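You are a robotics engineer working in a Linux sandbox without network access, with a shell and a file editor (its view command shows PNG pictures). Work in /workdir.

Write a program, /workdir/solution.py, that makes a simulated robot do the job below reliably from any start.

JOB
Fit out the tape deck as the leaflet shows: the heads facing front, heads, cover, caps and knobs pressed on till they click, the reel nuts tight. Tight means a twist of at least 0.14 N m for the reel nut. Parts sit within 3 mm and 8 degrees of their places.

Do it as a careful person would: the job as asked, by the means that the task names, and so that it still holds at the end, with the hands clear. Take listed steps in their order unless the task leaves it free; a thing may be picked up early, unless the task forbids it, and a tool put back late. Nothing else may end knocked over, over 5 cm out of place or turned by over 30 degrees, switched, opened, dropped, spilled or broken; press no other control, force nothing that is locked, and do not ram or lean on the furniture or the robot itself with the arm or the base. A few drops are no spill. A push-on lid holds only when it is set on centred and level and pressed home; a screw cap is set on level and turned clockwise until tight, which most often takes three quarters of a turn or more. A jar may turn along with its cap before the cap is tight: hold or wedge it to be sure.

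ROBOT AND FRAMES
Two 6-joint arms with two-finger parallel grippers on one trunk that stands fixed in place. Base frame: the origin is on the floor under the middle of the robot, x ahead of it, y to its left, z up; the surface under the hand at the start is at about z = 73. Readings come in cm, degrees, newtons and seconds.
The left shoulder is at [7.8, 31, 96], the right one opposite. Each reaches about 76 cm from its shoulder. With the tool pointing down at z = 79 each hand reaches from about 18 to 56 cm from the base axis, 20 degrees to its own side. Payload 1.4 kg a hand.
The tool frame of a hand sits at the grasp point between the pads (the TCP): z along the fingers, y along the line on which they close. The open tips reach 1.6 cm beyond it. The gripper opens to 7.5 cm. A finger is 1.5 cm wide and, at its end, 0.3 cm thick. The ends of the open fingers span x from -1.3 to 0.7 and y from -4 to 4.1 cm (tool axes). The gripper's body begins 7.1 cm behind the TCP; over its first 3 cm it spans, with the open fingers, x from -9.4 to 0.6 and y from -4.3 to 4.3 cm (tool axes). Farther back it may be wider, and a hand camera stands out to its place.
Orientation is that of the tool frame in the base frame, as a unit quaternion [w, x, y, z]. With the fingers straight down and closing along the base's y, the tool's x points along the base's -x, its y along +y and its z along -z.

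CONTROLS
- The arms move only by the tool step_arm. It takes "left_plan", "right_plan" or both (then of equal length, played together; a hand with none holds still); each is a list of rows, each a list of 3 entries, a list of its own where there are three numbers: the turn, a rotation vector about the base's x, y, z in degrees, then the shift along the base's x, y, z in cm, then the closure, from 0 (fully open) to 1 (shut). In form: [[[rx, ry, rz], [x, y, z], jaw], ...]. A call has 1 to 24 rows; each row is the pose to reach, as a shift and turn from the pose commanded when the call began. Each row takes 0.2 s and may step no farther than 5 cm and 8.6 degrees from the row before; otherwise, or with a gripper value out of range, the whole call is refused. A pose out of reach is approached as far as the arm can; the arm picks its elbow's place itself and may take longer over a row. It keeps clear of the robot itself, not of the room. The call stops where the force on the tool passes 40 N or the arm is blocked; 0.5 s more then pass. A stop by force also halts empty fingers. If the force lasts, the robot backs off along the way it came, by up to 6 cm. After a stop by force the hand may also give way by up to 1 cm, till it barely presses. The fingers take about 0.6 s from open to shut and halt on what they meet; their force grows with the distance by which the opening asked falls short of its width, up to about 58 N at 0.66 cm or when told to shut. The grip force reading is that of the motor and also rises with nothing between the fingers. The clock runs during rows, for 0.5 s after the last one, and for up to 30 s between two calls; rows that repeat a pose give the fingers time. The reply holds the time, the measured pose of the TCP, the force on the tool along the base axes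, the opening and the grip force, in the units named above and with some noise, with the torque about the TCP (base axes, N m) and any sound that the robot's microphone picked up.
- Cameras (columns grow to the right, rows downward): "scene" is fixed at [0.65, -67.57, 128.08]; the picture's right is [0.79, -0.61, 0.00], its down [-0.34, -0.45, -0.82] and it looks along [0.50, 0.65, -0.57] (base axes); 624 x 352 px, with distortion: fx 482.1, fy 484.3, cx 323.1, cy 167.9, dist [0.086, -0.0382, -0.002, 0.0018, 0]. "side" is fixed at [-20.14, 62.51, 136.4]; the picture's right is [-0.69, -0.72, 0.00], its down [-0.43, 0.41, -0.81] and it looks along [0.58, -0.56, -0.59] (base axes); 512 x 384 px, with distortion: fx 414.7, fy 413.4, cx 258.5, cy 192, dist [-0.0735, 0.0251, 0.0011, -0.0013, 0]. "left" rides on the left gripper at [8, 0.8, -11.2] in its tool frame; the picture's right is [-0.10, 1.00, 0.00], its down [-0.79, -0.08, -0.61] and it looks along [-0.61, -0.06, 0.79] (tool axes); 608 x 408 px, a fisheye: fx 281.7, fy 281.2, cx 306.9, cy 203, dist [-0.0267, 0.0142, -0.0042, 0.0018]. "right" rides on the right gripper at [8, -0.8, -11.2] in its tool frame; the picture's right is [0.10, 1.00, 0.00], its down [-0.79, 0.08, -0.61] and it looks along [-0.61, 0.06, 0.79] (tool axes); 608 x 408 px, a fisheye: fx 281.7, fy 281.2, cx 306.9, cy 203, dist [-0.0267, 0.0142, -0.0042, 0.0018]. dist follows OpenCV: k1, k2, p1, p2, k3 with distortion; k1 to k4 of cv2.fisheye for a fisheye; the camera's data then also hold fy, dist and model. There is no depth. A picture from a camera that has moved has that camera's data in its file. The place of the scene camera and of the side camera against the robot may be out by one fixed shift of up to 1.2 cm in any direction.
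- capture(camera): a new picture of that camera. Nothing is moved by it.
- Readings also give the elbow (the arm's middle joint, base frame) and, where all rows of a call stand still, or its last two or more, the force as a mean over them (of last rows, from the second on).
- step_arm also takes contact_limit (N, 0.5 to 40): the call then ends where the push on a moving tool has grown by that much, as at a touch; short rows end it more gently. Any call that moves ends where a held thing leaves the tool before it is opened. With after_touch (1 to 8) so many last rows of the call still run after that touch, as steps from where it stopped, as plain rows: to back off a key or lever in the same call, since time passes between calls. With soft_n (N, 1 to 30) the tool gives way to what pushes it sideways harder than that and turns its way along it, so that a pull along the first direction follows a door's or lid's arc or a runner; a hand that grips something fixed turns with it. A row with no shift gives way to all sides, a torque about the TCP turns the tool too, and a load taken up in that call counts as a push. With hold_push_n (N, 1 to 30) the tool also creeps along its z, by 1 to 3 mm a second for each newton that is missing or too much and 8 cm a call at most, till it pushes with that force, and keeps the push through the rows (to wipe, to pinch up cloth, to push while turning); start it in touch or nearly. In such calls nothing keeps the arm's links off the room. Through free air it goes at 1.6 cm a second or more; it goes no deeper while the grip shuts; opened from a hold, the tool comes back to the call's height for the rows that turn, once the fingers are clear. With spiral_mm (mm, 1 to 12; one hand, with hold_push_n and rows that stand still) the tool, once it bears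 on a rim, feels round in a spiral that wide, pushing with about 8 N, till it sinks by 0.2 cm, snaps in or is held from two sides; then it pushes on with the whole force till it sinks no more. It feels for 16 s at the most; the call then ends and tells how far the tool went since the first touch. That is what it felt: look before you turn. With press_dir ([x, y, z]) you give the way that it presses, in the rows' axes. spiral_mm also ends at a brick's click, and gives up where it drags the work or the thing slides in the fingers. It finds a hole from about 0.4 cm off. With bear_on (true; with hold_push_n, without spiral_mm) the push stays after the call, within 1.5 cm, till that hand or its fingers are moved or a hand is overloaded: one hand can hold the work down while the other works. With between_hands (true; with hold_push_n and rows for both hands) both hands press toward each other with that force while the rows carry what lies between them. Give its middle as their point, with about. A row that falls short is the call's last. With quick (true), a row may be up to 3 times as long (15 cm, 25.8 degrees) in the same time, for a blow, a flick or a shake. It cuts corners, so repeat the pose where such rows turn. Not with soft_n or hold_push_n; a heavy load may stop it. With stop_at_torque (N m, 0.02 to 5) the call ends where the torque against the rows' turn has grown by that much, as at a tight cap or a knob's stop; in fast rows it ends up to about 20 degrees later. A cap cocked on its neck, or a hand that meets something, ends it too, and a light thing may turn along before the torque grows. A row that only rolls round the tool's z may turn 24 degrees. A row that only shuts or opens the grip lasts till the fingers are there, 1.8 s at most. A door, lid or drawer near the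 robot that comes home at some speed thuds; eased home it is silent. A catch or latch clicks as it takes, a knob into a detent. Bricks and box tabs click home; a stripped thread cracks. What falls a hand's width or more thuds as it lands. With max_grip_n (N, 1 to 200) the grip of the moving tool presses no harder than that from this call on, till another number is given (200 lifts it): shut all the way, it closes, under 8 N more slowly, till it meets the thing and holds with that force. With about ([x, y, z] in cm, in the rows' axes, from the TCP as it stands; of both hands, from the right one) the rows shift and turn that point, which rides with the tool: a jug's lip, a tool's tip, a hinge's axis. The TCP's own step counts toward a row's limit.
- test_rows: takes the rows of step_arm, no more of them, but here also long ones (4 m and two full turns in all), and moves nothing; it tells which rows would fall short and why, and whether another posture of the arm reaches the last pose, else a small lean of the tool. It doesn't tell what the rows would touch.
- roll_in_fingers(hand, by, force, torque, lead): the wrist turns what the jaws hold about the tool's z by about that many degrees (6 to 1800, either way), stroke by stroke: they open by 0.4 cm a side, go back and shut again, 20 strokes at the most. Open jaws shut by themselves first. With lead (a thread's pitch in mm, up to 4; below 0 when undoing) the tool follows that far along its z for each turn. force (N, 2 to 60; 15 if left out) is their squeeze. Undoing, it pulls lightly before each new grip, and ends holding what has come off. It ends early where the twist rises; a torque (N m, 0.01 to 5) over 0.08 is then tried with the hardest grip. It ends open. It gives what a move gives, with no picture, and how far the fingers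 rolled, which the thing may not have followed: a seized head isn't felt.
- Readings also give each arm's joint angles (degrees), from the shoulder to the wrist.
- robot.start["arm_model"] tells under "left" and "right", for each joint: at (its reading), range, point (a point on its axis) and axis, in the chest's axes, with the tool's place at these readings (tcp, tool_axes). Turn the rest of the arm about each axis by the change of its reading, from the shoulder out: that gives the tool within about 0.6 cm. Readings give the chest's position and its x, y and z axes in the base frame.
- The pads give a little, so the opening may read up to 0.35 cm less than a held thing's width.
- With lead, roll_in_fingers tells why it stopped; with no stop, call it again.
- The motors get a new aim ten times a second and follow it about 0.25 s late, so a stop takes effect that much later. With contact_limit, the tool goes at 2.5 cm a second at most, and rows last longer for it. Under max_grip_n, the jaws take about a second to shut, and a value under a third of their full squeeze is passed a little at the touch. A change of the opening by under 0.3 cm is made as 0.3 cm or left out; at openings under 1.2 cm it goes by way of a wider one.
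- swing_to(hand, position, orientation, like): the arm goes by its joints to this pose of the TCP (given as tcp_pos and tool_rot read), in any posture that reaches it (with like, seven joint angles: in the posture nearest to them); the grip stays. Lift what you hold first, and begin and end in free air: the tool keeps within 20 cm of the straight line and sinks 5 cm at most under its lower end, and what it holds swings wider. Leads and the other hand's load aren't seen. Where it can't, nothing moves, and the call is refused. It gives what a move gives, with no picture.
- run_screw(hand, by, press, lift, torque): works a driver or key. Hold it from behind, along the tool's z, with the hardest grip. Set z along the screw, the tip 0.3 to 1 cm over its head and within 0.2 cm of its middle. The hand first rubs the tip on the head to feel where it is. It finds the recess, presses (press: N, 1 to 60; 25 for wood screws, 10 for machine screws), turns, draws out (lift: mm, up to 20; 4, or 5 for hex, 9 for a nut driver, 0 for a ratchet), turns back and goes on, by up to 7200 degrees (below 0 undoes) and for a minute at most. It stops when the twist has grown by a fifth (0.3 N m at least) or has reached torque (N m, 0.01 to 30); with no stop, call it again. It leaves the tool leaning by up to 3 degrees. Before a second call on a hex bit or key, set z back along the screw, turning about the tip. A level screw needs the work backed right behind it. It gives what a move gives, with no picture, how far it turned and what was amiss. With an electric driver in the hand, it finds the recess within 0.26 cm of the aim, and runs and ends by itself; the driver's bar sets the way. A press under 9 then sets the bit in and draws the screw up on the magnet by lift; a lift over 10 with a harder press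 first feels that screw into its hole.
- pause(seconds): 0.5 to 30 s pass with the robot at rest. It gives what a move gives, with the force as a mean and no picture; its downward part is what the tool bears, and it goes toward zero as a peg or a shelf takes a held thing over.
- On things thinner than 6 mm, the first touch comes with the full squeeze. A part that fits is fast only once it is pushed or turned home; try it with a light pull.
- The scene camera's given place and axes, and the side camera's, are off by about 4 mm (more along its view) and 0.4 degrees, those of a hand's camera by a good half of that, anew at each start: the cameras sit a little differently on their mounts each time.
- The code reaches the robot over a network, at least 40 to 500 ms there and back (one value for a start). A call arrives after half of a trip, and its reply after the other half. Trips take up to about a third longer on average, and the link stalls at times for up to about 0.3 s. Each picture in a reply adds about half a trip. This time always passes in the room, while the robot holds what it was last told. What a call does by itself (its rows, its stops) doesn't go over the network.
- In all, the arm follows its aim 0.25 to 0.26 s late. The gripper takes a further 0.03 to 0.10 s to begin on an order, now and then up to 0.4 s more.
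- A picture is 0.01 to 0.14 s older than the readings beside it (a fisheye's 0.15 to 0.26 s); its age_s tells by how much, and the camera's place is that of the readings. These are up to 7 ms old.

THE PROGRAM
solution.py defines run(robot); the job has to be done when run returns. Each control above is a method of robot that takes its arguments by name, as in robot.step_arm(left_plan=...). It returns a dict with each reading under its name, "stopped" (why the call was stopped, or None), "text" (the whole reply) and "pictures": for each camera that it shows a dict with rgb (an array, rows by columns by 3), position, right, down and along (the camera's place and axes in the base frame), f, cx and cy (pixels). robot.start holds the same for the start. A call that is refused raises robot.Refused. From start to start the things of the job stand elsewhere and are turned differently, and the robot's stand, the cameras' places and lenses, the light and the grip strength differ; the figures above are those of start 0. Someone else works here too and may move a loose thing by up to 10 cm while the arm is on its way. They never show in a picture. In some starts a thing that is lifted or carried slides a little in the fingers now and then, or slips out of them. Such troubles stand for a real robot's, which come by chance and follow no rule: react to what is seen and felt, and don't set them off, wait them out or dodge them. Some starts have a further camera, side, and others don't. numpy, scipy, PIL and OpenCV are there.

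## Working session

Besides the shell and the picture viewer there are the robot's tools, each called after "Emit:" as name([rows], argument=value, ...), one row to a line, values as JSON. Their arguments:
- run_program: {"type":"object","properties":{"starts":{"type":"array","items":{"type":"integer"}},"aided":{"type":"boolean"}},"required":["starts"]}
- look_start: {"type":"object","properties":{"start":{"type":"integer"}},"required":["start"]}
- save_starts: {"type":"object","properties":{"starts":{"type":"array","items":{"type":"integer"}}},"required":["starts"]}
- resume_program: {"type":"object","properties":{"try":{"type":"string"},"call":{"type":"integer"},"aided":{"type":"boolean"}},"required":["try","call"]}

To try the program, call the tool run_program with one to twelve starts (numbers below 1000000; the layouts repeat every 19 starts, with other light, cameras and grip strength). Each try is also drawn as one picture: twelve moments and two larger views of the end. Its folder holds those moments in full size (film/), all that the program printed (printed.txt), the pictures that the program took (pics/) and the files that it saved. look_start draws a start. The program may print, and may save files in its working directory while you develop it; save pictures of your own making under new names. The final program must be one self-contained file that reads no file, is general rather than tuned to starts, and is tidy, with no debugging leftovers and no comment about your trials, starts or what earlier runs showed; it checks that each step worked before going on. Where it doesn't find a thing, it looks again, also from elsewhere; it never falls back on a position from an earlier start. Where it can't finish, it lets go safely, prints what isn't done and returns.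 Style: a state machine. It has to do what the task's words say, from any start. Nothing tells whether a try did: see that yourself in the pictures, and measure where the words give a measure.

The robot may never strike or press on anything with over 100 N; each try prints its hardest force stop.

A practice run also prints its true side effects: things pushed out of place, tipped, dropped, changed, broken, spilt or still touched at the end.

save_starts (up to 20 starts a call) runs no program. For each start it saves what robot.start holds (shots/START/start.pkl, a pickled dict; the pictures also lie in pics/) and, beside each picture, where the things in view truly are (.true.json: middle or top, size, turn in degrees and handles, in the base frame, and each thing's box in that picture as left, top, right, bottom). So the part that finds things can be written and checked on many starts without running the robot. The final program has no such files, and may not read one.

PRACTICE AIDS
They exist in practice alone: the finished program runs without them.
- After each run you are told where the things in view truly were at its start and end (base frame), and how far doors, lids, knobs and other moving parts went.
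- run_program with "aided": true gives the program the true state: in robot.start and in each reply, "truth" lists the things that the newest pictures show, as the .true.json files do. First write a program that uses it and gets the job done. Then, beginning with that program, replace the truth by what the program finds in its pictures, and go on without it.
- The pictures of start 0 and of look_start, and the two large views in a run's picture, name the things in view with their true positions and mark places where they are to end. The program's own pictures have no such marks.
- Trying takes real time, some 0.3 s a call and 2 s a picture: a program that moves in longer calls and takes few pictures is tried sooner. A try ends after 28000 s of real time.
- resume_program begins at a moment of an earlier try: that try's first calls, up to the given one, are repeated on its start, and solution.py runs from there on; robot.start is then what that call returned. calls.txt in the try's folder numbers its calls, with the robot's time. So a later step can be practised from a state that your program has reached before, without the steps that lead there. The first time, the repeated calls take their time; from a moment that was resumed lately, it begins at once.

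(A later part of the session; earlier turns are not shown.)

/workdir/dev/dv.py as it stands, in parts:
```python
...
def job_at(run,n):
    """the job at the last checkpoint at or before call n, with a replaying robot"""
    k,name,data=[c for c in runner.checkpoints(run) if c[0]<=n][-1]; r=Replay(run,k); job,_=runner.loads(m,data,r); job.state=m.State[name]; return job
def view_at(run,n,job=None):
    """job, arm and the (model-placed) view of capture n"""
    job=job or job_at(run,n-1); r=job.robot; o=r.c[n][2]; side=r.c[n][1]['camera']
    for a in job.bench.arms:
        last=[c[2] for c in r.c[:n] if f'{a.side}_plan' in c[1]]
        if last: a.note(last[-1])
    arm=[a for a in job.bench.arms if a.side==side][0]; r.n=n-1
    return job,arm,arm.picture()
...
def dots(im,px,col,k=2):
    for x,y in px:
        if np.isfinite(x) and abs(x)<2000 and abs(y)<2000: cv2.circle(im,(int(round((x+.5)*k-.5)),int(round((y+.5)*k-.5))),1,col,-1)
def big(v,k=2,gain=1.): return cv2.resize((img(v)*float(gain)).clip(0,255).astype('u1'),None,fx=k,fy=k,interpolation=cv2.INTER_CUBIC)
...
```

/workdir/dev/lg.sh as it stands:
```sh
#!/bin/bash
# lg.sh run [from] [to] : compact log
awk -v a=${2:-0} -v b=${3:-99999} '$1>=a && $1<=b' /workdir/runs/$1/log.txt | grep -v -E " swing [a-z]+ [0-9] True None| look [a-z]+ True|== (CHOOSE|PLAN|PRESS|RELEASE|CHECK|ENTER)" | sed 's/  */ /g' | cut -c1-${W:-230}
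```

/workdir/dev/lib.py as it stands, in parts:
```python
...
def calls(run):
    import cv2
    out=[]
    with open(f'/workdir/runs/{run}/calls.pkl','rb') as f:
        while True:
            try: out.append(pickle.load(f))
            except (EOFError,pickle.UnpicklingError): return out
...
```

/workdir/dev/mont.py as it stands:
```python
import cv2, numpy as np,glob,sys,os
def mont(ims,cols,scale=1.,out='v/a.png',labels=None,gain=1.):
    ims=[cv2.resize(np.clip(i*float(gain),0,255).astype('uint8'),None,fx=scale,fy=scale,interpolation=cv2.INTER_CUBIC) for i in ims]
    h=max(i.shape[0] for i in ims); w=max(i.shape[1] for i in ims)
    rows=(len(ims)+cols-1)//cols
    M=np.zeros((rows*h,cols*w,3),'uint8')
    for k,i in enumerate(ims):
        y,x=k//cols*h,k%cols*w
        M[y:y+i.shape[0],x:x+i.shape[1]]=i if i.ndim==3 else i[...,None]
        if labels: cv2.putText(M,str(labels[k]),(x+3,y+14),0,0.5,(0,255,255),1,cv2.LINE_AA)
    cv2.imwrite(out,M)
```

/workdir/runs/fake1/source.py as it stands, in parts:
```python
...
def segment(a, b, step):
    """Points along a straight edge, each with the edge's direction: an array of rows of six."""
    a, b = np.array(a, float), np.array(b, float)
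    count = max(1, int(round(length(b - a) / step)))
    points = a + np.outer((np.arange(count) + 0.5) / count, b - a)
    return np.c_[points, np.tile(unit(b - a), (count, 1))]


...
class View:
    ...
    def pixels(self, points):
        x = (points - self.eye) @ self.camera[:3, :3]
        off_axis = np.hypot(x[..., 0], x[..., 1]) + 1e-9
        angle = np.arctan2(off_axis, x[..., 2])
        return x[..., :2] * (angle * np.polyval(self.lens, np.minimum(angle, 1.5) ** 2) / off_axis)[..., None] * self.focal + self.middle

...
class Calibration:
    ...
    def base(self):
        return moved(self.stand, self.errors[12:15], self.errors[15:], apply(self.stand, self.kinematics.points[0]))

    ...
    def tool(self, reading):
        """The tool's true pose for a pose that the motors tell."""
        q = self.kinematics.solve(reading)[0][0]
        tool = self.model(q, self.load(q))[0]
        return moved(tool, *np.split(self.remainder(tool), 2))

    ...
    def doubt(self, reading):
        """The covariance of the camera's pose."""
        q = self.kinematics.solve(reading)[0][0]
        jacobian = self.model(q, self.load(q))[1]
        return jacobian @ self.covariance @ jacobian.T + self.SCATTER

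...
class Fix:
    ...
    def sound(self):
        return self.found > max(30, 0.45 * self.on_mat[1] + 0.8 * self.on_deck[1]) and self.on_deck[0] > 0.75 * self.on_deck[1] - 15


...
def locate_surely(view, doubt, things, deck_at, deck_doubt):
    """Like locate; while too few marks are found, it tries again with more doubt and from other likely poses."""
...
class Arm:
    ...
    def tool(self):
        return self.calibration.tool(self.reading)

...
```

Emit:
run_program(starts=[116,113,115,117])

```text
start 116: the program ran to its end; ended at 292 s after 194 calls; force stops 0; side effects: none; picture: runs/014_start116/film.png
truly, at the start (base frame, cm): tape deck middle [44.4, 7.7, 78.7], turned -90.0 degrees; reel table middle [54.0, 32.0, 74.7], turned -156.0 degrees; full tape reel middle [52.4, 43.2, 77.7], turned -90.0 degrees; reel table middle [57.4, -19.3, 74.7], turned 85.0 degrees; empty tape reel middle [52.4, -27.8, 77.7], turned -90.0 degrees; guide roller middle [27.4, 33.6, 73.8], turned -35.0 degrees; guide roller middle [39.9, -14.5, 74.7], turned -90.0 degrees; pinch roller middle [36.6, -25.2, 74.7], turned 24.0 degrees; capstan sleeve middle [44.9, -22.5, 75.0], turned -52.0 degrees; reel nut middle [47.3, 31.8, 74.7], turned 13.0 degrees; reel nut middle [46.9, -15.1, 74.7], turned -90.0 degrees; roller cap middle [38.1, 37.0, 74.7], turned -124.0 degrees; roller cap middle [34.2, -13.4, 74.7], turned 46.0 degrees; roller cap middle [33.7, -20.3, 74.7], turned -90.0 degrees; control knob middle [39.9, 41.5, 74.7], turned -90.0 degrees; control knob middle [39.9, 47.3, 74.7], turned -90.0 degrees
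truly, at the end (base frame, cm): tape deck middle [44.4, 7.7, 78.7], turned -90.0 degrees; reel table middle [54.0, 32.0, 74.7], turned -156.0 degrees; full tape reel middle [52.4, 43.2, 77.7], turned -90.0 degrees; reel table middle [57.4, -19.3, 74.7], turned 85.0 degrees; empty tape reel middle [52.4, -27.8, 77.7], turned -90.0 degrees; guide roller middle [39.9, 21.7, 80.1], turned -49.0 degrees; guide roller middle [39.9, -6.5, 80.1], turned -80.0 degrees; pinch roller middle [37.2, -1.7, 80.1], turned 25.0 degrees; capstan sleeve middle [39.8, -1.7, 80.4], turned -49.0 degrees; reel nut middle [47.3, 31.8, 74.7], turned 13.0 degrees; reel nut middle [46.9, -15.1, 74.7], turned -90.0 degrees; roller cap middle [38.1, 37.0, 74.7], turned -124.0 degrees; roller cap middle [34.2, -13.4, 74.7], turned 46.0 degrees; roller cap middle [33.7, -20.3, 74.7], turned -90.0 degrees; control knob middle [39.9, 41.5, 74.7], turned -90.0 degrees; control knob middle [39.9, 47.3, 74.7], turned -90.0 degrees
The tape deck is fitted out.
real 617 cpu 89 calls 194

start 113: the program did not end by itself; ended at 860 s after 455 calls; force stops 4, the hardest at 40 N; side effects: none; picture: runs/014_start113/film.png
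truly, at the start (base frame, cm): tape deck middle [49.4, 12.7, 78.7], turned -90.0 degrees; reel table middle [59.4, 36.2, 74.7], turned -90.0 degrees; full tape reel middle [57.4, 48.2, 77.7], turned -90.0 degrees; reel table middle [59.8, -12.9, 74.7], turned 26.0 degrees; empty tape reel middle [57.4, -22.8, 77.7], turned -90.0 degrees; guide roller middle [32.0, 52.6, 74.1], turned 95.0 degrees; guide roller middle [31.8, -30.0, 73.8], turned -128.0 degrees; pinch roller middle [57.7, -31.2, 74.3], turned -108.0 degrees; capstan sleeve middle [52.6, -31.3, 74.1], turned 59.0 degrees; reel nut middle [53.5, 35.9, 74.7], turned 1.0 degrees; reel nut middle [52.4, -11.3, 74.7], turned 166.0 degrees; roller cap middle [44.9, 40.7, 74.7], turned -90.0 degrees; roller cap middle [38.7, -9.5, 74.7], turned -90.0 degrees; roller cap middle [38.7, -15.3, 74.7], turned -90.0 degrees; control knob middle [44.9, 46.5, 74.7], turned -90.0 degrees; control knob middle [44.9, 52.3, 74.7], turned -90.0 degrees
truly, at the end (base frame, cm): tape deck middle [49.4, 12.7, 78.7], turned -90.0 degrees; reel table middle [59.4, 36.2, 74.7], turned -90.0 degrees; full tape reel middle [57.4, 48.2, 77.7], turned -90.0 degrees; reel table middle [59.8, -12.9, 74.7], turned 26.0 degrees; empty tape reel middle [57.4, -22.8, 77.7], turned -90.0 degrees; guide roller middle [32.0, 52.6, 74.1], turned 95.0 degrees; guide roller middle [31.8, -30.0, 73.8], turned -128.0 degrees; pinch roller middle [42.2, 3.3, 80.1], turned 0.0 degrees; capstan sleeve middle [44.8, 3.3, 80.4], turned -160.0 degrees; reel nut middle [53.5, 35.9, 74.7], turned 1.0 degrees; reel nut middle [52.4, -11.3, 74.7], turned 166.0 degrees; roller cap middle [44.9, 40.7, 74.7], turned -90.0 degrees; roller cap middle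 [38.7, -9.5, 74.7], turned -90.0 degrees; roller cap middle [38.7, -15.3, 74.7], turned -90.0 degrees; control knob middle [44.9, 46.5, 74.7], turned -90.0 degrees; control knob middle [44.9, 52.3, 74.7], turned -90.0 degrees
WATCHDOG
  File "<frozen runpy>", line 203, in _run_module_as_main
  File "<frozen runpy>", line 88, in _run_code
  File "solution.py", line 6, in run
    runner.main(robot,steps,1500)
  File "/workdir/dev/runner.py", line 50, in main
    try: job.run()
  File "/workdir/src/j_job.py", line 62, in run
    self.state = getattr(self, self.state.value)()
  File "/workdir/dev/runner.py", line 47, in g
    return f(self,*a)
  File "/workdir/src/j_job.py", line 175, in find
    self.identify(views)
  File "/workdir/src/j_job.py", line 196, in identify
    close = self.two_views(part.centre, 17)
  File "/workdir/src/j_job.py", line 131, in two_views
    return views + self.view_of(place, distance, views)
  File "/workdir/src/j_job.py", line 125, in view_of
    self.travel(arm, tool)
  File "/workdir/src/j_job.py", line 91, in travel
    self.swing(arm, tool)
  File "/workdir/src/j_job.py", line 101, in swing
    arrived = arm.swing(way)
  File "/workdir/src/g_arm.py", line 103, in swing
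    return self.follow(path + path[-1:], self.reading)
  File "/workdir/src/g_arm.py", line 72, in follow
    reply = self.play(rows[:count], **options)
  File "/workdir/src/g_arm.py", line 63, in play
    self.note(self.robot.step_arm(**{f'{self.side}_plan': plan}, **options))
  File "/workdir/dev/lib.py", line 29, in call
    o=getattr(s._r,name)(**kw); pickle.dump((name,kw,s._pack(o)),s._f); s._f.flush(); return o
    nap()

start 115: the program ran to its end; ended at 328 s after 271 calls; force stops 0; side effects: none; picture: runs/014_start115/film.png
truly, at the start (base frame, cm): tape deck middle [49.4, 7.7, 78.7], turned -90.0 degrees; reel table middle [59.6, 34.5, 74.7], turned 7.0 degrees; full tape reel middle [57.4, 43.2, 77.7], turned -90.0 degrees; reel table middle [44.7, -23.7, 74.7], turned 119.0 degrees; empty tape reel middle [57.4, -27.8, 77.7], turned -90.0 degrees; guide roller middle [31.7, 46.0, 73.8], turned 113.0 degrees; guide roller middle [37.2, -37.8, 73.8], turned 51.0 degrees; pinch roller middle [45.6, -15.4, 74.7], turned 78.0 degrees; capstan sleeve middle [34.6, -15.0, 75.0], turned 58.0 degrees; reel nut middle [51.9, 30.5, 74.7], turned -90.0 degrees; reel nut middle [51.9, -15.1, 74.7], turned -90.0 degrees; roller cap middle [43.6, 35.1, 74.7], turned -89.0 degrees; roller cap middle [38.7, -14.5, 74.7], turned -90.0 degrees; roller cap middle [38.7, -20.3, 74.7], turned -90.0 degrees; control knob middle [43.1, 39.9, 74.7], turned 141.0 degrees; control knob middle [44.9, 47.3, 74.7], turned -90.0 degrees
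truly, at the end (base frame, cm): tape deck middle [49.4, 7.7, 78.7], turned -90.0 degrees; reel table middle [59.6, 34.5, 74.7], turned 7.0 degrees; full tape reel middle [57.4, 43.2, 77.7], turned -90.0 degrees; reel table middle [44.7, -23.7, 74.7], turned 119.0 degrees; empty tape reel middle [57.4, -27.8, 77.7], turned -90.0 degrees; guide roller middle [44.9, 21.7, 80.1], turned 71.0 degrees; guide roller middle [44.9, -6.5, 80.1], turned 96.0 degrees; pinch roller middle [42.2, -1.7, 80.1], turned 81.0 degrees; capstan sleeve middle [34.6, -15.0, 75.0], turned 58.0 degrees; reel nut middle [51.9, 30.5, 74.7], turned -90.0 degrees; reel nut middle [51.9, -15.1, 74.7], turned -90.0 degrees; roller cap middle [44.9, 21.7, 81.7], turned -120.0 degrees; roller cap middle [42.2, -1.7, 81.7], turned -60.0 degrees; roller cap middle [44.9, -6.5, 81.7], turned -75.0 degrees; control knob middle [39.2, 12.7, 80.2], turned 110.0 degrees; control knob middle [39.2, 17.2, 80.2], turned -129.0 degrees
The tape deck is fitted out.
real 627 cpu 42 calls 271

start 117: the program ran to its end; ended at 316 s after 185 calls; force stops 0; side effects: none; picture: runs/014_start117/film.png
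truly, at the start (base frame, cm): tape deck middle [54.4, -7.3, 78.7], turned -90.0 degrees; reel table middle [64.4, 16.2, 74.7], turned -90.0 degrees; full tape reel middle [62.4, 28.2, 77.7], turned -90.0 degrees; reel table middle [64.4, -30.8, 74.7], turned -90.0 degrees; empty tape reel middle [62.4, -42.8, 77.7], turned -90.0 degrees; guide roller middle [48.1, 37.1, 73.8], turned 94.0 degrees; guide roller middle [38.0, -16.7, 74.3], turned -112.0 degrees; pinch roller middle [48.3, -40.0, 74.7], turned -30.0 degrees; capstan sleeve middle [52.8, -34.8, 75.0], turned 83.0 degrees; reel nut middle [56.9, 15.5, 74.7], turned -90.0 degrees; reel nut middle [56.9, -30.1, 74.7], turned -90.0 degrees; roller cap middle [49.9, 20.7, 74.7], turned -90.0 degrees; roller cap middle [43.7, -29.5, 74.7], turned -90.0 degrees; roller cap middle [43.7, -35.3, 74.7], turned -90.0 degrees; control knob middle [49.9, 26.5, 74.7], turned -90.0 degrees; control knob middle [49.9, 32.3, 74.7], turned -90.0 degrees
truly, at the end (base frame, cm): tape deck middle [54.4, -7.3, 78.7], turned -90.0 degrees; reel table middle [59.5, 1.2, 80.0], turned -123.0 degrees; full tape reel middle [62.4, 28.2, 77.7], turned -90.0 degrees; reel table middle [59.5, -15.8, 80.0], turned -76.0 degrees; empty tape reel middle [62.4, -42.8, 77.7], turned -90.0 degrees; guide roller middle [48.1, 37.1, 73.8], turned 94.0 degrees; guide roller middle [38.0, -16.7, 74.3], turned -112.0 degrees; pinch roller middle [48.3, -40.0, 74.7], turned -30.0 degrees; capstan sleeve middle [52.8, -34.8, 75.0], turned 83.0 degrees; reel nut middle [56.9, 15.5, 74.7], turned -90.0 degrees; reel nut middle [56.9, -30.1, 74.7], turned -90.0 degrees; roller cap middle [49.9, 20.7, 74.7], turned -90.0 degrees; roller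 cap middle [43.7, -29.5, 74.7], turned -90.0 degrees; roller cap middle [43.7, -35.3, 74.7], turned -90.0 degrees; control knob middle [44.2, -2.3, 80.2], turned -116.0 degrees; control knob middle [44.2, 6.7, 80.2], turned -133.0 degrees
Not done: full reel, empty reel, left reel nut, right reel nut. The last trouble: no way was found to take the reel.
real 513 cpu 58 calls 185
```

```bash
cd /workdir; W=200 dev/lg.sh 014_start116
```

```text
 0 == ORIENT None t 0.00
 9 == FIND None t 11.50
 30 found ((reel [-35.5 8.0 3.8] 1.52 0) (reel [35.5 8.0 3.8] 1.35 0) (cover [40.1 -7.5 1.6] 1.45 0) (reel table [-24.3 9.6 .80] 1.42 0) (reel table [27.0 13.0 .80] 1.22 0) (reel nut [-24.1 2.9 .85] 1
 30 doubtful ((holder [48.4 -20.2 -.40] 0.72 0) (holder [49.6 -20.2 -.40] 0.52 0) (holder [-51.1 -6.8 -.40] 0.49 0) (holder [51.5 2.9 -.40] 0.45 0) (erase head [-24.5 -11.6 .98] 0.85 90) (erase head [
 34 closer erase head 0.84 [-24.5 -11.6 .98] 90.00
 34 holder (([-22.2 -10.7 .50] 1.25))
 34 tape (([-35.5 8.0 3.8] 0.23) ([35.5 8.0 3.8] 0.01))
 34 plan erase head 14.90 ((left 1.97 h41 t-0 c0.7 [-24. -11.] h30 t-0 c0.0 [14. -9.]) (right 1.97 h-150 t-40 c0.7 [14. -9.] h-180 t50 c4.6 ))
 34 == PICK erase head t 78.20
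 37 track [-.05 .01 -.01] [-.00 .00 1.3] 0.80
 39 down [.06 .05 .13] [-.50 .43 2.5] None
 41 shut 1.86 1.97 [.03 -.04 -.14]
 42 grip [-.07 -.00 -.00] 0.06 [.35]
 43 == PUT_DOWN erase head t 97.00
 45 grip [-.01 .00 .04] -0.26 [.47]
 50 track [-.14 .01 -.01] [.00 .00 .22] 0.86
 50 plan erase head 11.00 ((right 1.97 h-150 t-40 c0.8 [14. -9.] h-180 t50 c4.6 ))
 50 == PICK erase head t 105.80
 54 track [.02 .02 -.00] [.00 -.00 .97] 0.83
 57 down [.00 .10 .16] [3.8 -1.6 3.2] None
 60 shut 1.89 1.97 [.08 .11 -.03]
 61 grip [.10 -.00 .00] -0.22 [.44]
 64 grip [.00 .01 -.04] -0.10 [.34]
 65 start [-.23 -.25 1.0]
 66 swept [-.10 .12 .68] [1.3 -5.9 2.0]
 67 righted [-.42 -.21 .21] [-1.1 1.2 .72] [4.6 -.87 10.0] 
 68 pressed [-.35 -.20 -.32] [-1.2 .93 .68] [5.2 -5.2 12.7] snap
 72 height [.01 -.01 .06] [.07 -.80 .00] 0.94
 72 plan record head 3.20 ((left 1.96 h91 t10 c0.0 [-28. -11.] h90 t10 c0.5 ))
 72 == PICK record head t 142.00
 75 track [-.05 .01 -.00] [.00 .00 -1.0] 1.18
 77 down [.03 .02 .00] [-.29 -.36 2.3] None
 78 shut 1.89 1.96 [.02 .01 -.02]
 79 grip [-.03 .01 -.00] -0.16 [.51]
 82 grip [-.00 .00 .00] -0.07 [.52]
 84 start [-.22 .33 1.0]
 85 swept [.24 -.18 .61] [-.33 1.9 2.6]
 86 righted [.00 .00 .36] [.30 .37 .21] [1.00 .90 8.6] 
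 87 pressed [-.04 -.05 .01] [.19 .25 .20] [.22 -.48 7.5] 
 88 press 14 [-.05 -.06 -.16] [.08 .25 .21] [-.94 -3.1 11.2] snap None
 92 height [-.01 -.00 .03] [-.27 1.3 -.00] 1.03
 92 plan play head 3.20 ((left 1.96 h87 t10 c0.0 [-34. -11.] h90 t10 c0.5 ))
 92 == PICK play head t 168.60
 94 track [-.01 .04 -.00] [.00 .00 1.8] 1.20
 96 down [.08 -.00 .02] [.44 -2.2 1.3] None
 97 shut 1.92 1.96 [.08 -.00 .01]
 98 grip [.02 .00 .00] 0.03 [.53]
 101 grip [-.00 .01 .01] 0.10 [.54]
 104 start [-.25 .31 1.1]
 105 swept [.38 -.23 .65] [-3.9 -.52 2.6]
 106 righted [-.00 -.02 .32] [.30 -.15 .08] [-2.9 -4.5 7.9] 
 107 pressed [.00 -.07 -.15] [.08 -.15 .09] [-1.9 -3.6 9.6] snap
 111 height [-.00 -.00 .02] [.01 1.0 .00] 1.08
 111 plan capstan sleeve 3.00 ((right 1.32 h135 t10 c0.5 [30. 1.] h135 t10 c0.0 ))
 111 == PICK capstan sleeve t 194.00
 115 track [.06 -.01 -.01] [.00 .00 .00] 1.08
 117 down [.06 .03 -.05] [-.29 -.52 1.3] None
 118 shut 1.27 1.32 [.03 -.10 -.12]
 119 grip [-.17 -.00 -.01] -0.22 [.53]
 122 grip [-.01 -.00 .00] -0.16 [.47]
 124 hover [.07 .04 2.2] [-.10 -.03 -.11]
 125 hover [-.00 -.06 2.1] [-.09 -.04 -.00]
 126 peck [.10 -.10 1.5] 1.80 [1.3 -2.0 11.6] 
 127 held True [.02 -.04 .10] [-.46 -.27 .00] [.53]
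 129 grip [-.01 .00 .01] 0.16 [.54]
 131 hover [.01 -.03 2.3] [.11 .01 .11]
 132 peck [-.04 .03 1.2] 1.80 [.19 .68 1.5] 
 133 lowered [-.04 .05 .25] [.70 -.21 1.4] 
 136 height [-.00 .01 -.04] [-.09 .38 .00] 1.00
 136 plan pinch roller 2.70 ((right 2.98 h105 t10 c0.0 [33. -8.] h105 t10 c0.0 ))
 136 == PICK pinch roller t 221.70
 138 track [.00 -.01 .01] [.00 .00 .00] 1.31
 140 down [-.01 .06 .04] [.20 -.03 2.6] None
 141 shut 2.85 2.98 [-.08 .03 .02]
 142 grip [-.00 .01 -.00] -0.13 [.67]
 145 grip [-.00 .00 .01] -0.10 [.66]
 147 hover [.04 -.10 3.0] [-.13 -.08 .12]
 148 hover [-.09 .01 3.1] [.19 .09 .02]
 149 hover [-.07 .00 3.1] [.07 .09 -.22]
 150 hover [.05 -.03 3.0] [.09 -.02 -.23]
 151 peck [.01 .00 2.1] 2.80 [3.7 -4.5 .14] 
 152 lowered [.03 .04 .14] [3.4 -4.3 .54] 
 155 height [.02 .02 .06] [.71 .17 -.00] 0.92
 155 plan guide roller 3.00 ((left 2.34 h90 t-0 c0.2 [-26. -17.] h75 t-0 c0.0 ))
 155 == PICK left guide roller t 243.80
 158 track [-.01 -.03 .01] [.00 .00 .00] 1.30
 160 down [-.02 -.01 -.07] [.35 -3.1 1.8] None
 161 shut 2.26 2.34 [-.10 .07 -.09]
 162 grip [.04 .00 .00] -0.11 [.52]
 165 grip [.00 .00 .01] -0.10 [.48]
 167 hover [-.08 .06 3.2] [-.19 -.04 .27]
 168 hover [.05 -.04 2.9] [-.08 -.06 -.08]
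 169 peck [.01 -.00 2.2] 2.80 [-.19 -.46 2.4] 
 170 lowered [.04 -.02 .20] [-1.00 -.16 1.7] 
 173 height [-.00 .00 -.07] [.29 -.48 -.00] 0.94
 173 plan guide roller 2.90 ((right 2.34 h109 t10 c0.2 [22. -4.] h120 t10 c0.0 ))
 173 == PICK right guide roller t 265.80
 177 track [.00 .01 -.01] [.00 .00 .00] 1.16
 180 down [-.11 -.04 .14] [-.03 2.7 -.66] None
 182 shut 2.17 2.34 [.11 .02 .01]
 183 grip [.01 -.01 .00] 0.11 [.60]
 186 grip [-.00 -.00 .02] 0.02 [.51]
 188 hover [.02 -.02 3.2] [-.06 -.10 .19]
 189 peck [-.07 -.01 2.0] 2.80 [1.3 -.11 1.8] 
 190 lowered [-.11 .01 .04] [.30 -.33 2.0] 
 193 height [-.00 -.00 .08] [-.80 .72 -.00] 0.84
 193 == FINISH right guide roller t 288.60
```

```bash
cd /workdir; W=200 dev/lg.sh 014_start113 | grep -v -E "hover|grip \[|track" | head -150
```

```text
 0 == ORIENT None t 0.00
 9 == FIND None t 12.80
 30 found ((reel [-35.5 8.0 3.8] 1.55 0) (reel [35.5 8.0 3.8] 1.40 0) (cover [40.2 -7.4 1.6] 1.40 0) (reel table [-23.5 10.0 .80] 1.50 0) (reel table [25.6 10.4 .80] 1.43 0) (reel nut [24.0 3.0 .85] 1
 30 doubtful ((guide roller [-39.8 -17.3 .27] 0.65 90) (guide roller [-22.3 -10.3 .80] 0.58 0) (guide roller [15.9 -11.7 5.8] 0.50 0) (holder [-51.5 -7.2 -.40] 0.52 0) (play head [-31.6 -9.4 .98] 0.92
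 34 closer play head 0.74 [-31.5 -9.3 .98] 90.00
 38 closer guide roller 0.51 [-39.8 -17.5 .27] 90.00
 43 closer knob 0.57 [15.6 -11.3 5.8] 0.00
 43 holder (([-33.8 -10.6 .50] 1.29))
 43 tape (([-35.5 8.0 3.8] 0.20) ([35.5 8.0 3.8] 0.02))
 64 swing left 1 False stopped in row 3 (left hand): the force on the tool passed its limit at 40 N (the readings are from after the stop); the commanded pose is now the measured one [-14.6 -3.7 -3.4]
 64 !! TROUBLE Trouble('the left arm was stopped on its way')
 64 == RECOVER None t 156.00
 65 == FIND None t 157.00
 87 found ()
 87 doubtful ((guide roller [-39.8 -17.4 .27] 0.80 90) (guide roller [-52.4 3.2 .27] 0.67 90) (guide roller [40.8 12.7 1.2] 0.62 88) (guide roller [52.3 -3.3 .27] 0.47 90) (guide roller [-15.6 -12.3 6
 91 closer guide roller 0.48 [-39.8 -17.4 .27] 90.00
 96 closer guide roller 0.46 [-53.0 3.8 .27] 90.00
 101 closer guide roller 0.26 [41.2 11.4 1.2] 90.00
 101 holder (([-33.8 -10.7 .50] 1.22))
 122 swing left 1 False stopped in row 2 (left hand): the force on the tool passed its limit at 40 N (the readings are from after the stop); the commanded pose is now the measured one [-15.7 -3.3 -2.4
 122 !! TROUBLE Trouble('the left arm was stopped on its way')
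 122 == RECOVER None t 279.80
 123 == FIND None t 280.80
 124 swing left 1 False stopped in row 2 (left hand): the force on the tool passed its limit at 40 N (the readings are from after the stop); the commanded pose is now the measured one [-48.8 21.6 -2.0
 124 !! TROUBLE Trouble('the left arm was stopped on its way')
 124 == RECOVER None t 282.00
 125 == FIND None t 283.70
 147 found ()
 147 doubtful ((guide roller [-39.8 -17.4 .27] 0.65 90) (guide roller [13.5 20.2 .27] 0.61 90) (guide roller [-52.2 3.1 .27] 0.61 90) (guide roller [41.8 12.3 1.2] 0.46 90))
 151 closer guide roller 0.56 [-39.8 -17.5 .27] 90.00
 156 closer guide roller 0.82 [14.4 21.4 .27] 90.00
 156 holder (([-33.8 -10.7 .50] 1.27))
 156 plan play head 10.20 ((left 1.97 h164 t10 c0.9 [-32. -9.] h30 t10 c0.0 [14. -9.]) (right 1.97 h-150 t-30 c0.5 [14. -9.] h-180 t60 c0.1 ))
 156 == PICK play head t 350.10
 161 down [-.02 -.18 -.05] [1.1 -2.7 2.6] None
 164 shut 1.85 1.97 [-.09 .20 -.01]
 166 == PUT_DOWN play head t 371.00
 173 plan play head 5.80 ((right 1.97 h-151 t-30 c0.5 [ 14. -10.] h-180 t60 c0.1 ))
 173 == PICK play head t 382.30
 179 down [.12 .22 .11] [6.1 -4.1 .46] None
 181 shut 1.89 1.97 [-.08 .15 -.12]
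 187 start [-.29 -.24 1.00]
 188 swept [.39 .30 .74] [2.4 -4.7 2.1]
 189 righted [-.06 .08 .53] [-.19 1.8 1.0] [5.8 -2.9 9.1] 
 190 pressed [-.12 .03 .34] [-.22 1.8 .95] [6.8 -.39 16.8] 
 191 look right False [0 0] [6 11] [.01 -.25 .17]
 196 start [-.38 .38 1.1]
 197 swept [.26 -.28 .67] [-4.1 4.1 -.45]
 198 righted [-.10 -.32 .37] [-.53 .92 .64] [4.6 -4.3 8.7] 
 199 pressed [-.20 -.35 .18] [-.95 1.6 1.0] [7.4 -3.9 14.8] 
 200 look right False [0 0] [0 8] [-.00 .00 -.00]
 204 start [-.25 -.31 .98]
 205 swept [.21 .21 .53] [1.7 -6.9 1.3]
 206 righted [-.14 -.13 .23] [-.50 1.3 .90] [5.0 1.6 8.5] 
 207 pressed [-.10 -.22 .01] [-.90 1.5 .84] [8.2 -.90 16.2] 
 208 press 14 [-.12 -.21 -.01] [-.86 2.0 1.1] [8.5 -.52 16.8] None
 209 press 22 [-.16 -.33 -.21] [-1.3 2.3 1.3] [11.3 -1.6 23.6] None
 210 press 30 [-.10 -.51 -1.1] [-2.0 1.8 1.3] [11.2 -4.7 26.8] snap None
 216 height [.00 .01 .13] [.17 -.63 .00] 0.95
 216 plan erase head 2.90 ((left 1.96 h86 t10 c0.0 [-22. -11.] h90 t10 c0.2 ))
 216 == PICK erase head t 452.20
 221 down [.23 .16 .11] [.40 -.53 1.7] None
 224 shut 1.93 1.96 [.03 -.09 -.08]
 231 start [-.30 .39 1.1]
 232 swept [.21 -.13 .58] [.28 3.6 1.4]
 233 righted [-.00 -.02 .40] [.09 -.08 .14] [-1.1 -4.5 6.0] 
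 234 pressed [.08 -.09 .18] [-.02 .05 .03] [-1.5 -2.5 10.5] 
 235 held True [.02 -.21 .32] [.68 -.40 .03] [.38]
 240 start [.25 .20 1.0]
 241 swept [.15 .19 .91] [2.0 1.4 8.7]
 242 righted [.36 .16 .75] [.25 -.99 -.11] [-1.0 -2.7 17.9] 
 243 pressed [.30 .09 .63] [.14 -.88 .01] [-1.6 -1.1 24.5] 
 244 held True [.18 .23 -.32] [-.28 .12 -.07] [.38]
 249 start [-.29 .35 1.1]
 250 swept [.14 .09 .57] [-.93 4.6 5.1]
 251 righted [.03 -.01 .38] [.03 .03 .20] [-1.4 -5.4 15.1] 
 252 pressed [-.01 -.03 .33] [.03 .02 .20] [.26 -.91 22.6] 
 253 held True [-.16 .00 .01] [-.09 .23 -.01] [.48]
 257 start [.30 .22 1.1]
 258 swept [.12 .29 .65] [2.2 3.2 1.4]
 259 righted [.22 -.09 .21] [-.15 -.86 -.34] [-3.0 -4.5 7.6] 
 260 pressed [.17 -.12 .03] [-.38 -.77 -.10] [-2.0 -3.4 12.0] 
 261 press 14 [.18 -.11 -.27] [-.49 -.77 -.10] [-.32 -1.5 12.3] snap None
 265 height [.01 -.01 -.00] [-.40 1.2 .00] 1.01
 265 plan record head 3.30 ((left 1.96 h91 t10 c0.0 [-28. -11.] h90 t10 c0.6 ))
 265 == PICK record head t 516.10
 269 down [-.03 -.04 .01] [.10 -1.8 1.8] None
 270 shut 1.89 1.96 [-.03 -.03 -.03]
 276 start [-.27 .25 .97]
 277 swept [.16 .29 .75] [.57 6.4 3.4]
 278 righted [.07 .15 .52] [.65 -.30 .43] [-1.2 -4.3 11.2] 
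 279 pressed [.02 .13 .42] [.65 -.18 .44] [1.7 1.4 18.7] 
 280 held True [.01 .04 -.02] [.13 -.15 -.01] [.56]
 284 start [.30 .20 1.1]
 285 swept [-.16 .07 .60] [4.2 4.7 -.11]
 286 righted [.03 -.01 .30] [.05 -.60 -.25] [-2.4 -4.6 6.1] 
 287 pressed [.00 -.05 .11] [.05 -.24 -.46] [-.22 1.4 10.5] 
 288 press 14 [.01 -.06 .01] [.05 -.24 -.46] [.48 .05 13.6] None
 289 press 22 [-.02 -.09 -.40] [.05 -.24 -.35] [.96 .77 18.0] snap None
 293 height [-.01 -.00 .00] [-.36 -1.1 -.00] 1.11
 293 plan capstan sleeve 2.90 ((right 1.32 h0 t10 c0.1 [44. 3.] h135 t10 c0.0 ))
 293 == PICK capstan sleeve t 553.90
 296 look right False [23 24] [0 0] [.13 -.06 .10]
 298 down [.02 .05 .02] [.17 -1.7 1.2] None
 299 shut 1.23 1.32 [.07 .07 -.13]
 309 peck [-.17 -.06 1.4] 1.80 [8.0 -8.2 -.62] 
 310 held True [.18 -.19 .38] [.17 .47 .00] [.40]
 317 peck [.04 -.00 1.9] 1.80 [4.3 -5.7 11.4] 
 318 held True [-.15 .14 -.28] [.20 -.01 -.00] [.44]
 323 peck [-.05 -.17 .82] 1.80 [.12 1.1 -1.4] 
 324 lowered [-.02 -.16 -.02] [6.5 -7.4 -.71] 
 327 height [.01 .02 -.02] [.72 -.05 .00] 1.03
 327 plan pinch roller 3.20 ((right 2.98 h-2 t-8 c0.0 [44. 8.] h105 t20 c0.0 ))
 327 == PICK pinch roller t 598.50
 331 down [.06 .13 .10] [.39 -.33 1.5] None
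 334 shut 2.83 2.98 [.04 -.04 -.17]
 342 peck [.06 .07 2.8] 2.80 [-2.4 .51 12.8] 
 343 held True [-.05 .14 -.11] [.93 .25 .00] [.66]
 348 peck [.17 -.15 2.6] 2.80 [-.44 1.1 13.2] 
 349 held True [-.00 .01 -.01] [.02 .08 .00] [.66]
 355 peck [-.07 .18 2.6] 2.80 [-1.8 1.4 12.0] 
 356 held True [.00 -.00 .00] [-.04 -.02 -.00] [.66]
 363 peck [.11 -.11 2.6] 2.80 [-2.0 1.4 11.9] 
 364 held True [.00 -.00 .00] [-.02 .00 .00] [.67]
 369 peck [-.02 -.00 1.9] 2.80 [.80 .47 1.0] 
 370 lowered [-.09 -.08 .03] [.51 .88 .82] 
 373 height [.00 .01 .02] [.74 -.04 .00] 1.03
 373 plan guide roller inf ()
 373 !! TROUBLE Trouble('no way was found to take the guide roller')
 373 == RECOVER left guide roller t 654.80
 374 == FIND left guide roller t 657.00
 378 found ()
 378 doubtful ((guide roller [14.2 19.7 .27] 0.70 90) (guide roller [-1.3 -20.7 .28] 0.56 91) (guide roller [39.5 -.22 1.2] 0.56 89) (guide roller [16.8 -10.0 6.2] 0.47 90))
 382 closer guide roller 0.79 [14.6 20.9 .27] 90.00
 382 plan guide roller inf ()
 382 !! TROUBLE Trouble('no way was found to take the guide roller')
 382 == RECOVER left guide roller t 682.50
 383 == FIND left guide roller t 685.30
 387 found ()
 387 doubtful ((guide roller [39.7 1.4 1.1] 0.65 91) (guide roller [-1.1 -20.8 .27] 0.58 90) (guide roller [16.2 -9.8 6.2] 0.48 90) (guide roller [16.6 -3.9 6.2] 0.48 90))
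 391 closer guide roller 0.33 [39.4 .09 1.2] 90.00
 396 closer guide roller 0.23 [-1.5 -19.6 .27] 90.00
 400 closer guide roller 0.43 [16.5 -11.0 6.2] 90.00
 413 found ()
 413 doubtful ((guide roller [2.2 -10.6 5.8] 0.55 0))
 418 closer knob 0.59 [2.1 -11.4 6.1] 91.95
 430 found ()
 430 doubtful ((guide roller [-39.8 -17.4 .28] 0.81 91) (guide roller [-52.7 3.2 .28] 0.65 90) (guide roller [2.3 -11.4 6.2] 0.58 90))
 434 closer guide roller 0.54 [-39.8 -17.3 .27] 90.00
 439 closer guide roller 0.80 [-53.8 4.2 .27] 90.00
```

```bash
cd /workdir/dev; cat ../runs/fake1.out; cat > g1.py <<'E'
from dv import *
run='014_start113'; C=lib.calls(run)
for n in (62,63,64,65,121,122,123,124,125):
    name,kw,o=C[n]
    if name=='step_arm':
        s='left' if 'left_plan' in kw else 'right'; print(n,s,len(kw[s+'_plan']),o[s+'_tcp_pos'],o[s+'_joint angles'],o[s+'_elbow'],o[s+'_ft_force'],(o['stopped'] or '')[:40],o.get('heard'))
    else: print(n,name,kw)
job=job_at(run,63); print(job.bench.arms[0].calibration.base()[:3].round(2))
for n in (63,121):
    _,arm,v=view_at(run,n); print(arm.side,v.tool[:3].round(2))
ims=[big(view_at(run,n)[2],1,1.3) for n in (63,121)]; mont(ims,2,1,'/workdir/v/a.png')
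E
python g1.py
```

```text
Not done: full reel, empty reel, left reel nut, right reel nut. The last trouble: no way was found to take the reel.
real 95 cpu 78 calls 251
robot time 329.09999999999616
62 left 23 [54.22, 55.51, 87.19] [-26.2, 70.5, 0.0, 17.9, 78.4, 82.6, -58.7] [30.1, 41.9, 104.81] [-3.2, -1.7, 0.3]  None
63 capture {'camera': 'left'}
64 left 17 [53.85, 53.96, 85.01] [-25.5, 72.0, 0.0, 19.7, 77.6, 82.1, -49.4] [30.52, 41.69, 104.21] [-28.7, -13.5, -7.9] stopped in row 3 (left hand): the force  None
65 left 1 [53.44, 53.71, 85.34] [-25.5, 73.0, 0.0, 16.9, 80.4, 82.0, -49.4] [30.6, 41.7, 103.7] [-16.3, -7.5, -7.3]  None
121 capture {'camera': 'left'}
122 left 17 [53.96, 55.01, 85.65] [-26.2, 70.7, 0.0, 20.9, 77.0, 81.8, -57.1] [30.2, 41.88, 104.72] [-17.3, -8.4, -4.1] stopped in row 2 (left hand): the force  None
123 left 1 [54.01, 55.06, 86.31] [-26.2, 70.1, 0.0, 20.6, 77.2, 81.8, -57.1] [30.11, 41.8, 105.0] [-5.6, -3.9, -5.4]  None
124 left 16 [54.44, 53.96, 86.03] [-25.1, 69.5, 0.0, 22.4, 76.3, 81.5, -56.4] [30.2, 41.32, 105.21] [-0.2, 0.5, 2.0] stopped in row 2 (left hand): the force  None
125 left 1 [54.33, 53.9, 85.5] [-25.1, 70.4, 0.0, 21.8, 76.6, 81.5, -56.4] [30.3, 41.4, 104.91] [0.6, 0.5, -3.9] stopped in row 1 (left hand): the force  None
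[[ -0.    -1.    -0.    12.73]
 [  1.    -0.     0.   -48.59]
 [ -0.    -0.     1.   -73.37]]
left [[ -0.55  -0.83   0.04 -42.49]
 [ -0.81   0.54   0.21   4.77]
 [ -0.2    0.08  -0.98  12.55]]
left [[ -0.54  -0.84   0.08 -41.34]
 [ -0.82   0.55   0.19   3.44]
 [ -0.2    0.04  -0.98  11.25]]
```

View /workdir/runs/014_start113/film.png

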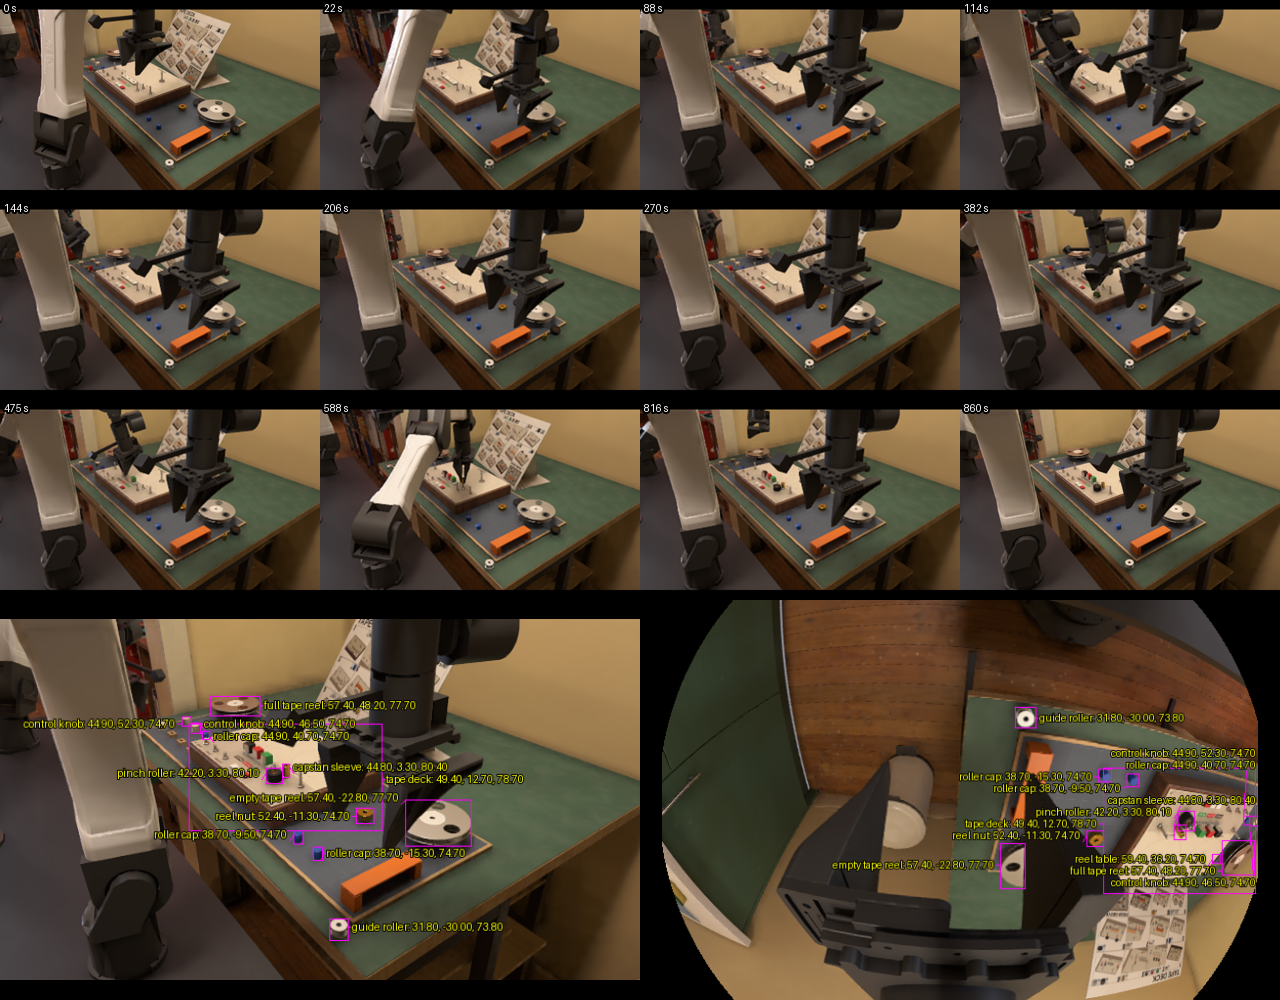

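```bash
cd /workdir/dev; cat > g1.py <<'E'
from dv import *
run='014_start113'; C=lib.calls(run); ims=[]
for n in (63,91,96,121):
    while C[n][0]!='capture': n-=1
    job,arm,v=view_at(run,n); im=big(v,2,1.4); b=job.bench
    f=locate_surely(v,arm.calibration.doubt(arm.reading),b.things,b.deck.pose,b.deck_doubt)
    if f.sound(): v.camera=f.camera
    print(n,v.eye,f.sound())
    for x,y,col in ((-50.5,-4,(0,255,0)),(-50.5,4,(0,255,255)),(-52,4,(255,0,255)),(-60,-4,(255,255,0))):
        dots(im,v.pixels(segment((x,y,-1),(x,y,40),.5)[:,:3]),col)
    ims.append(im)
mont(ims,2,.65,'/workdir/v/a.png')
E
python g1.py
```

```text
63 [-47.33  -4.61  20.64] True
91 [-32.94 -12.93  15.09] True
96 [-37.25  -8.41  19.47] True
121 [-47.3   -4.42  20.84] True
```

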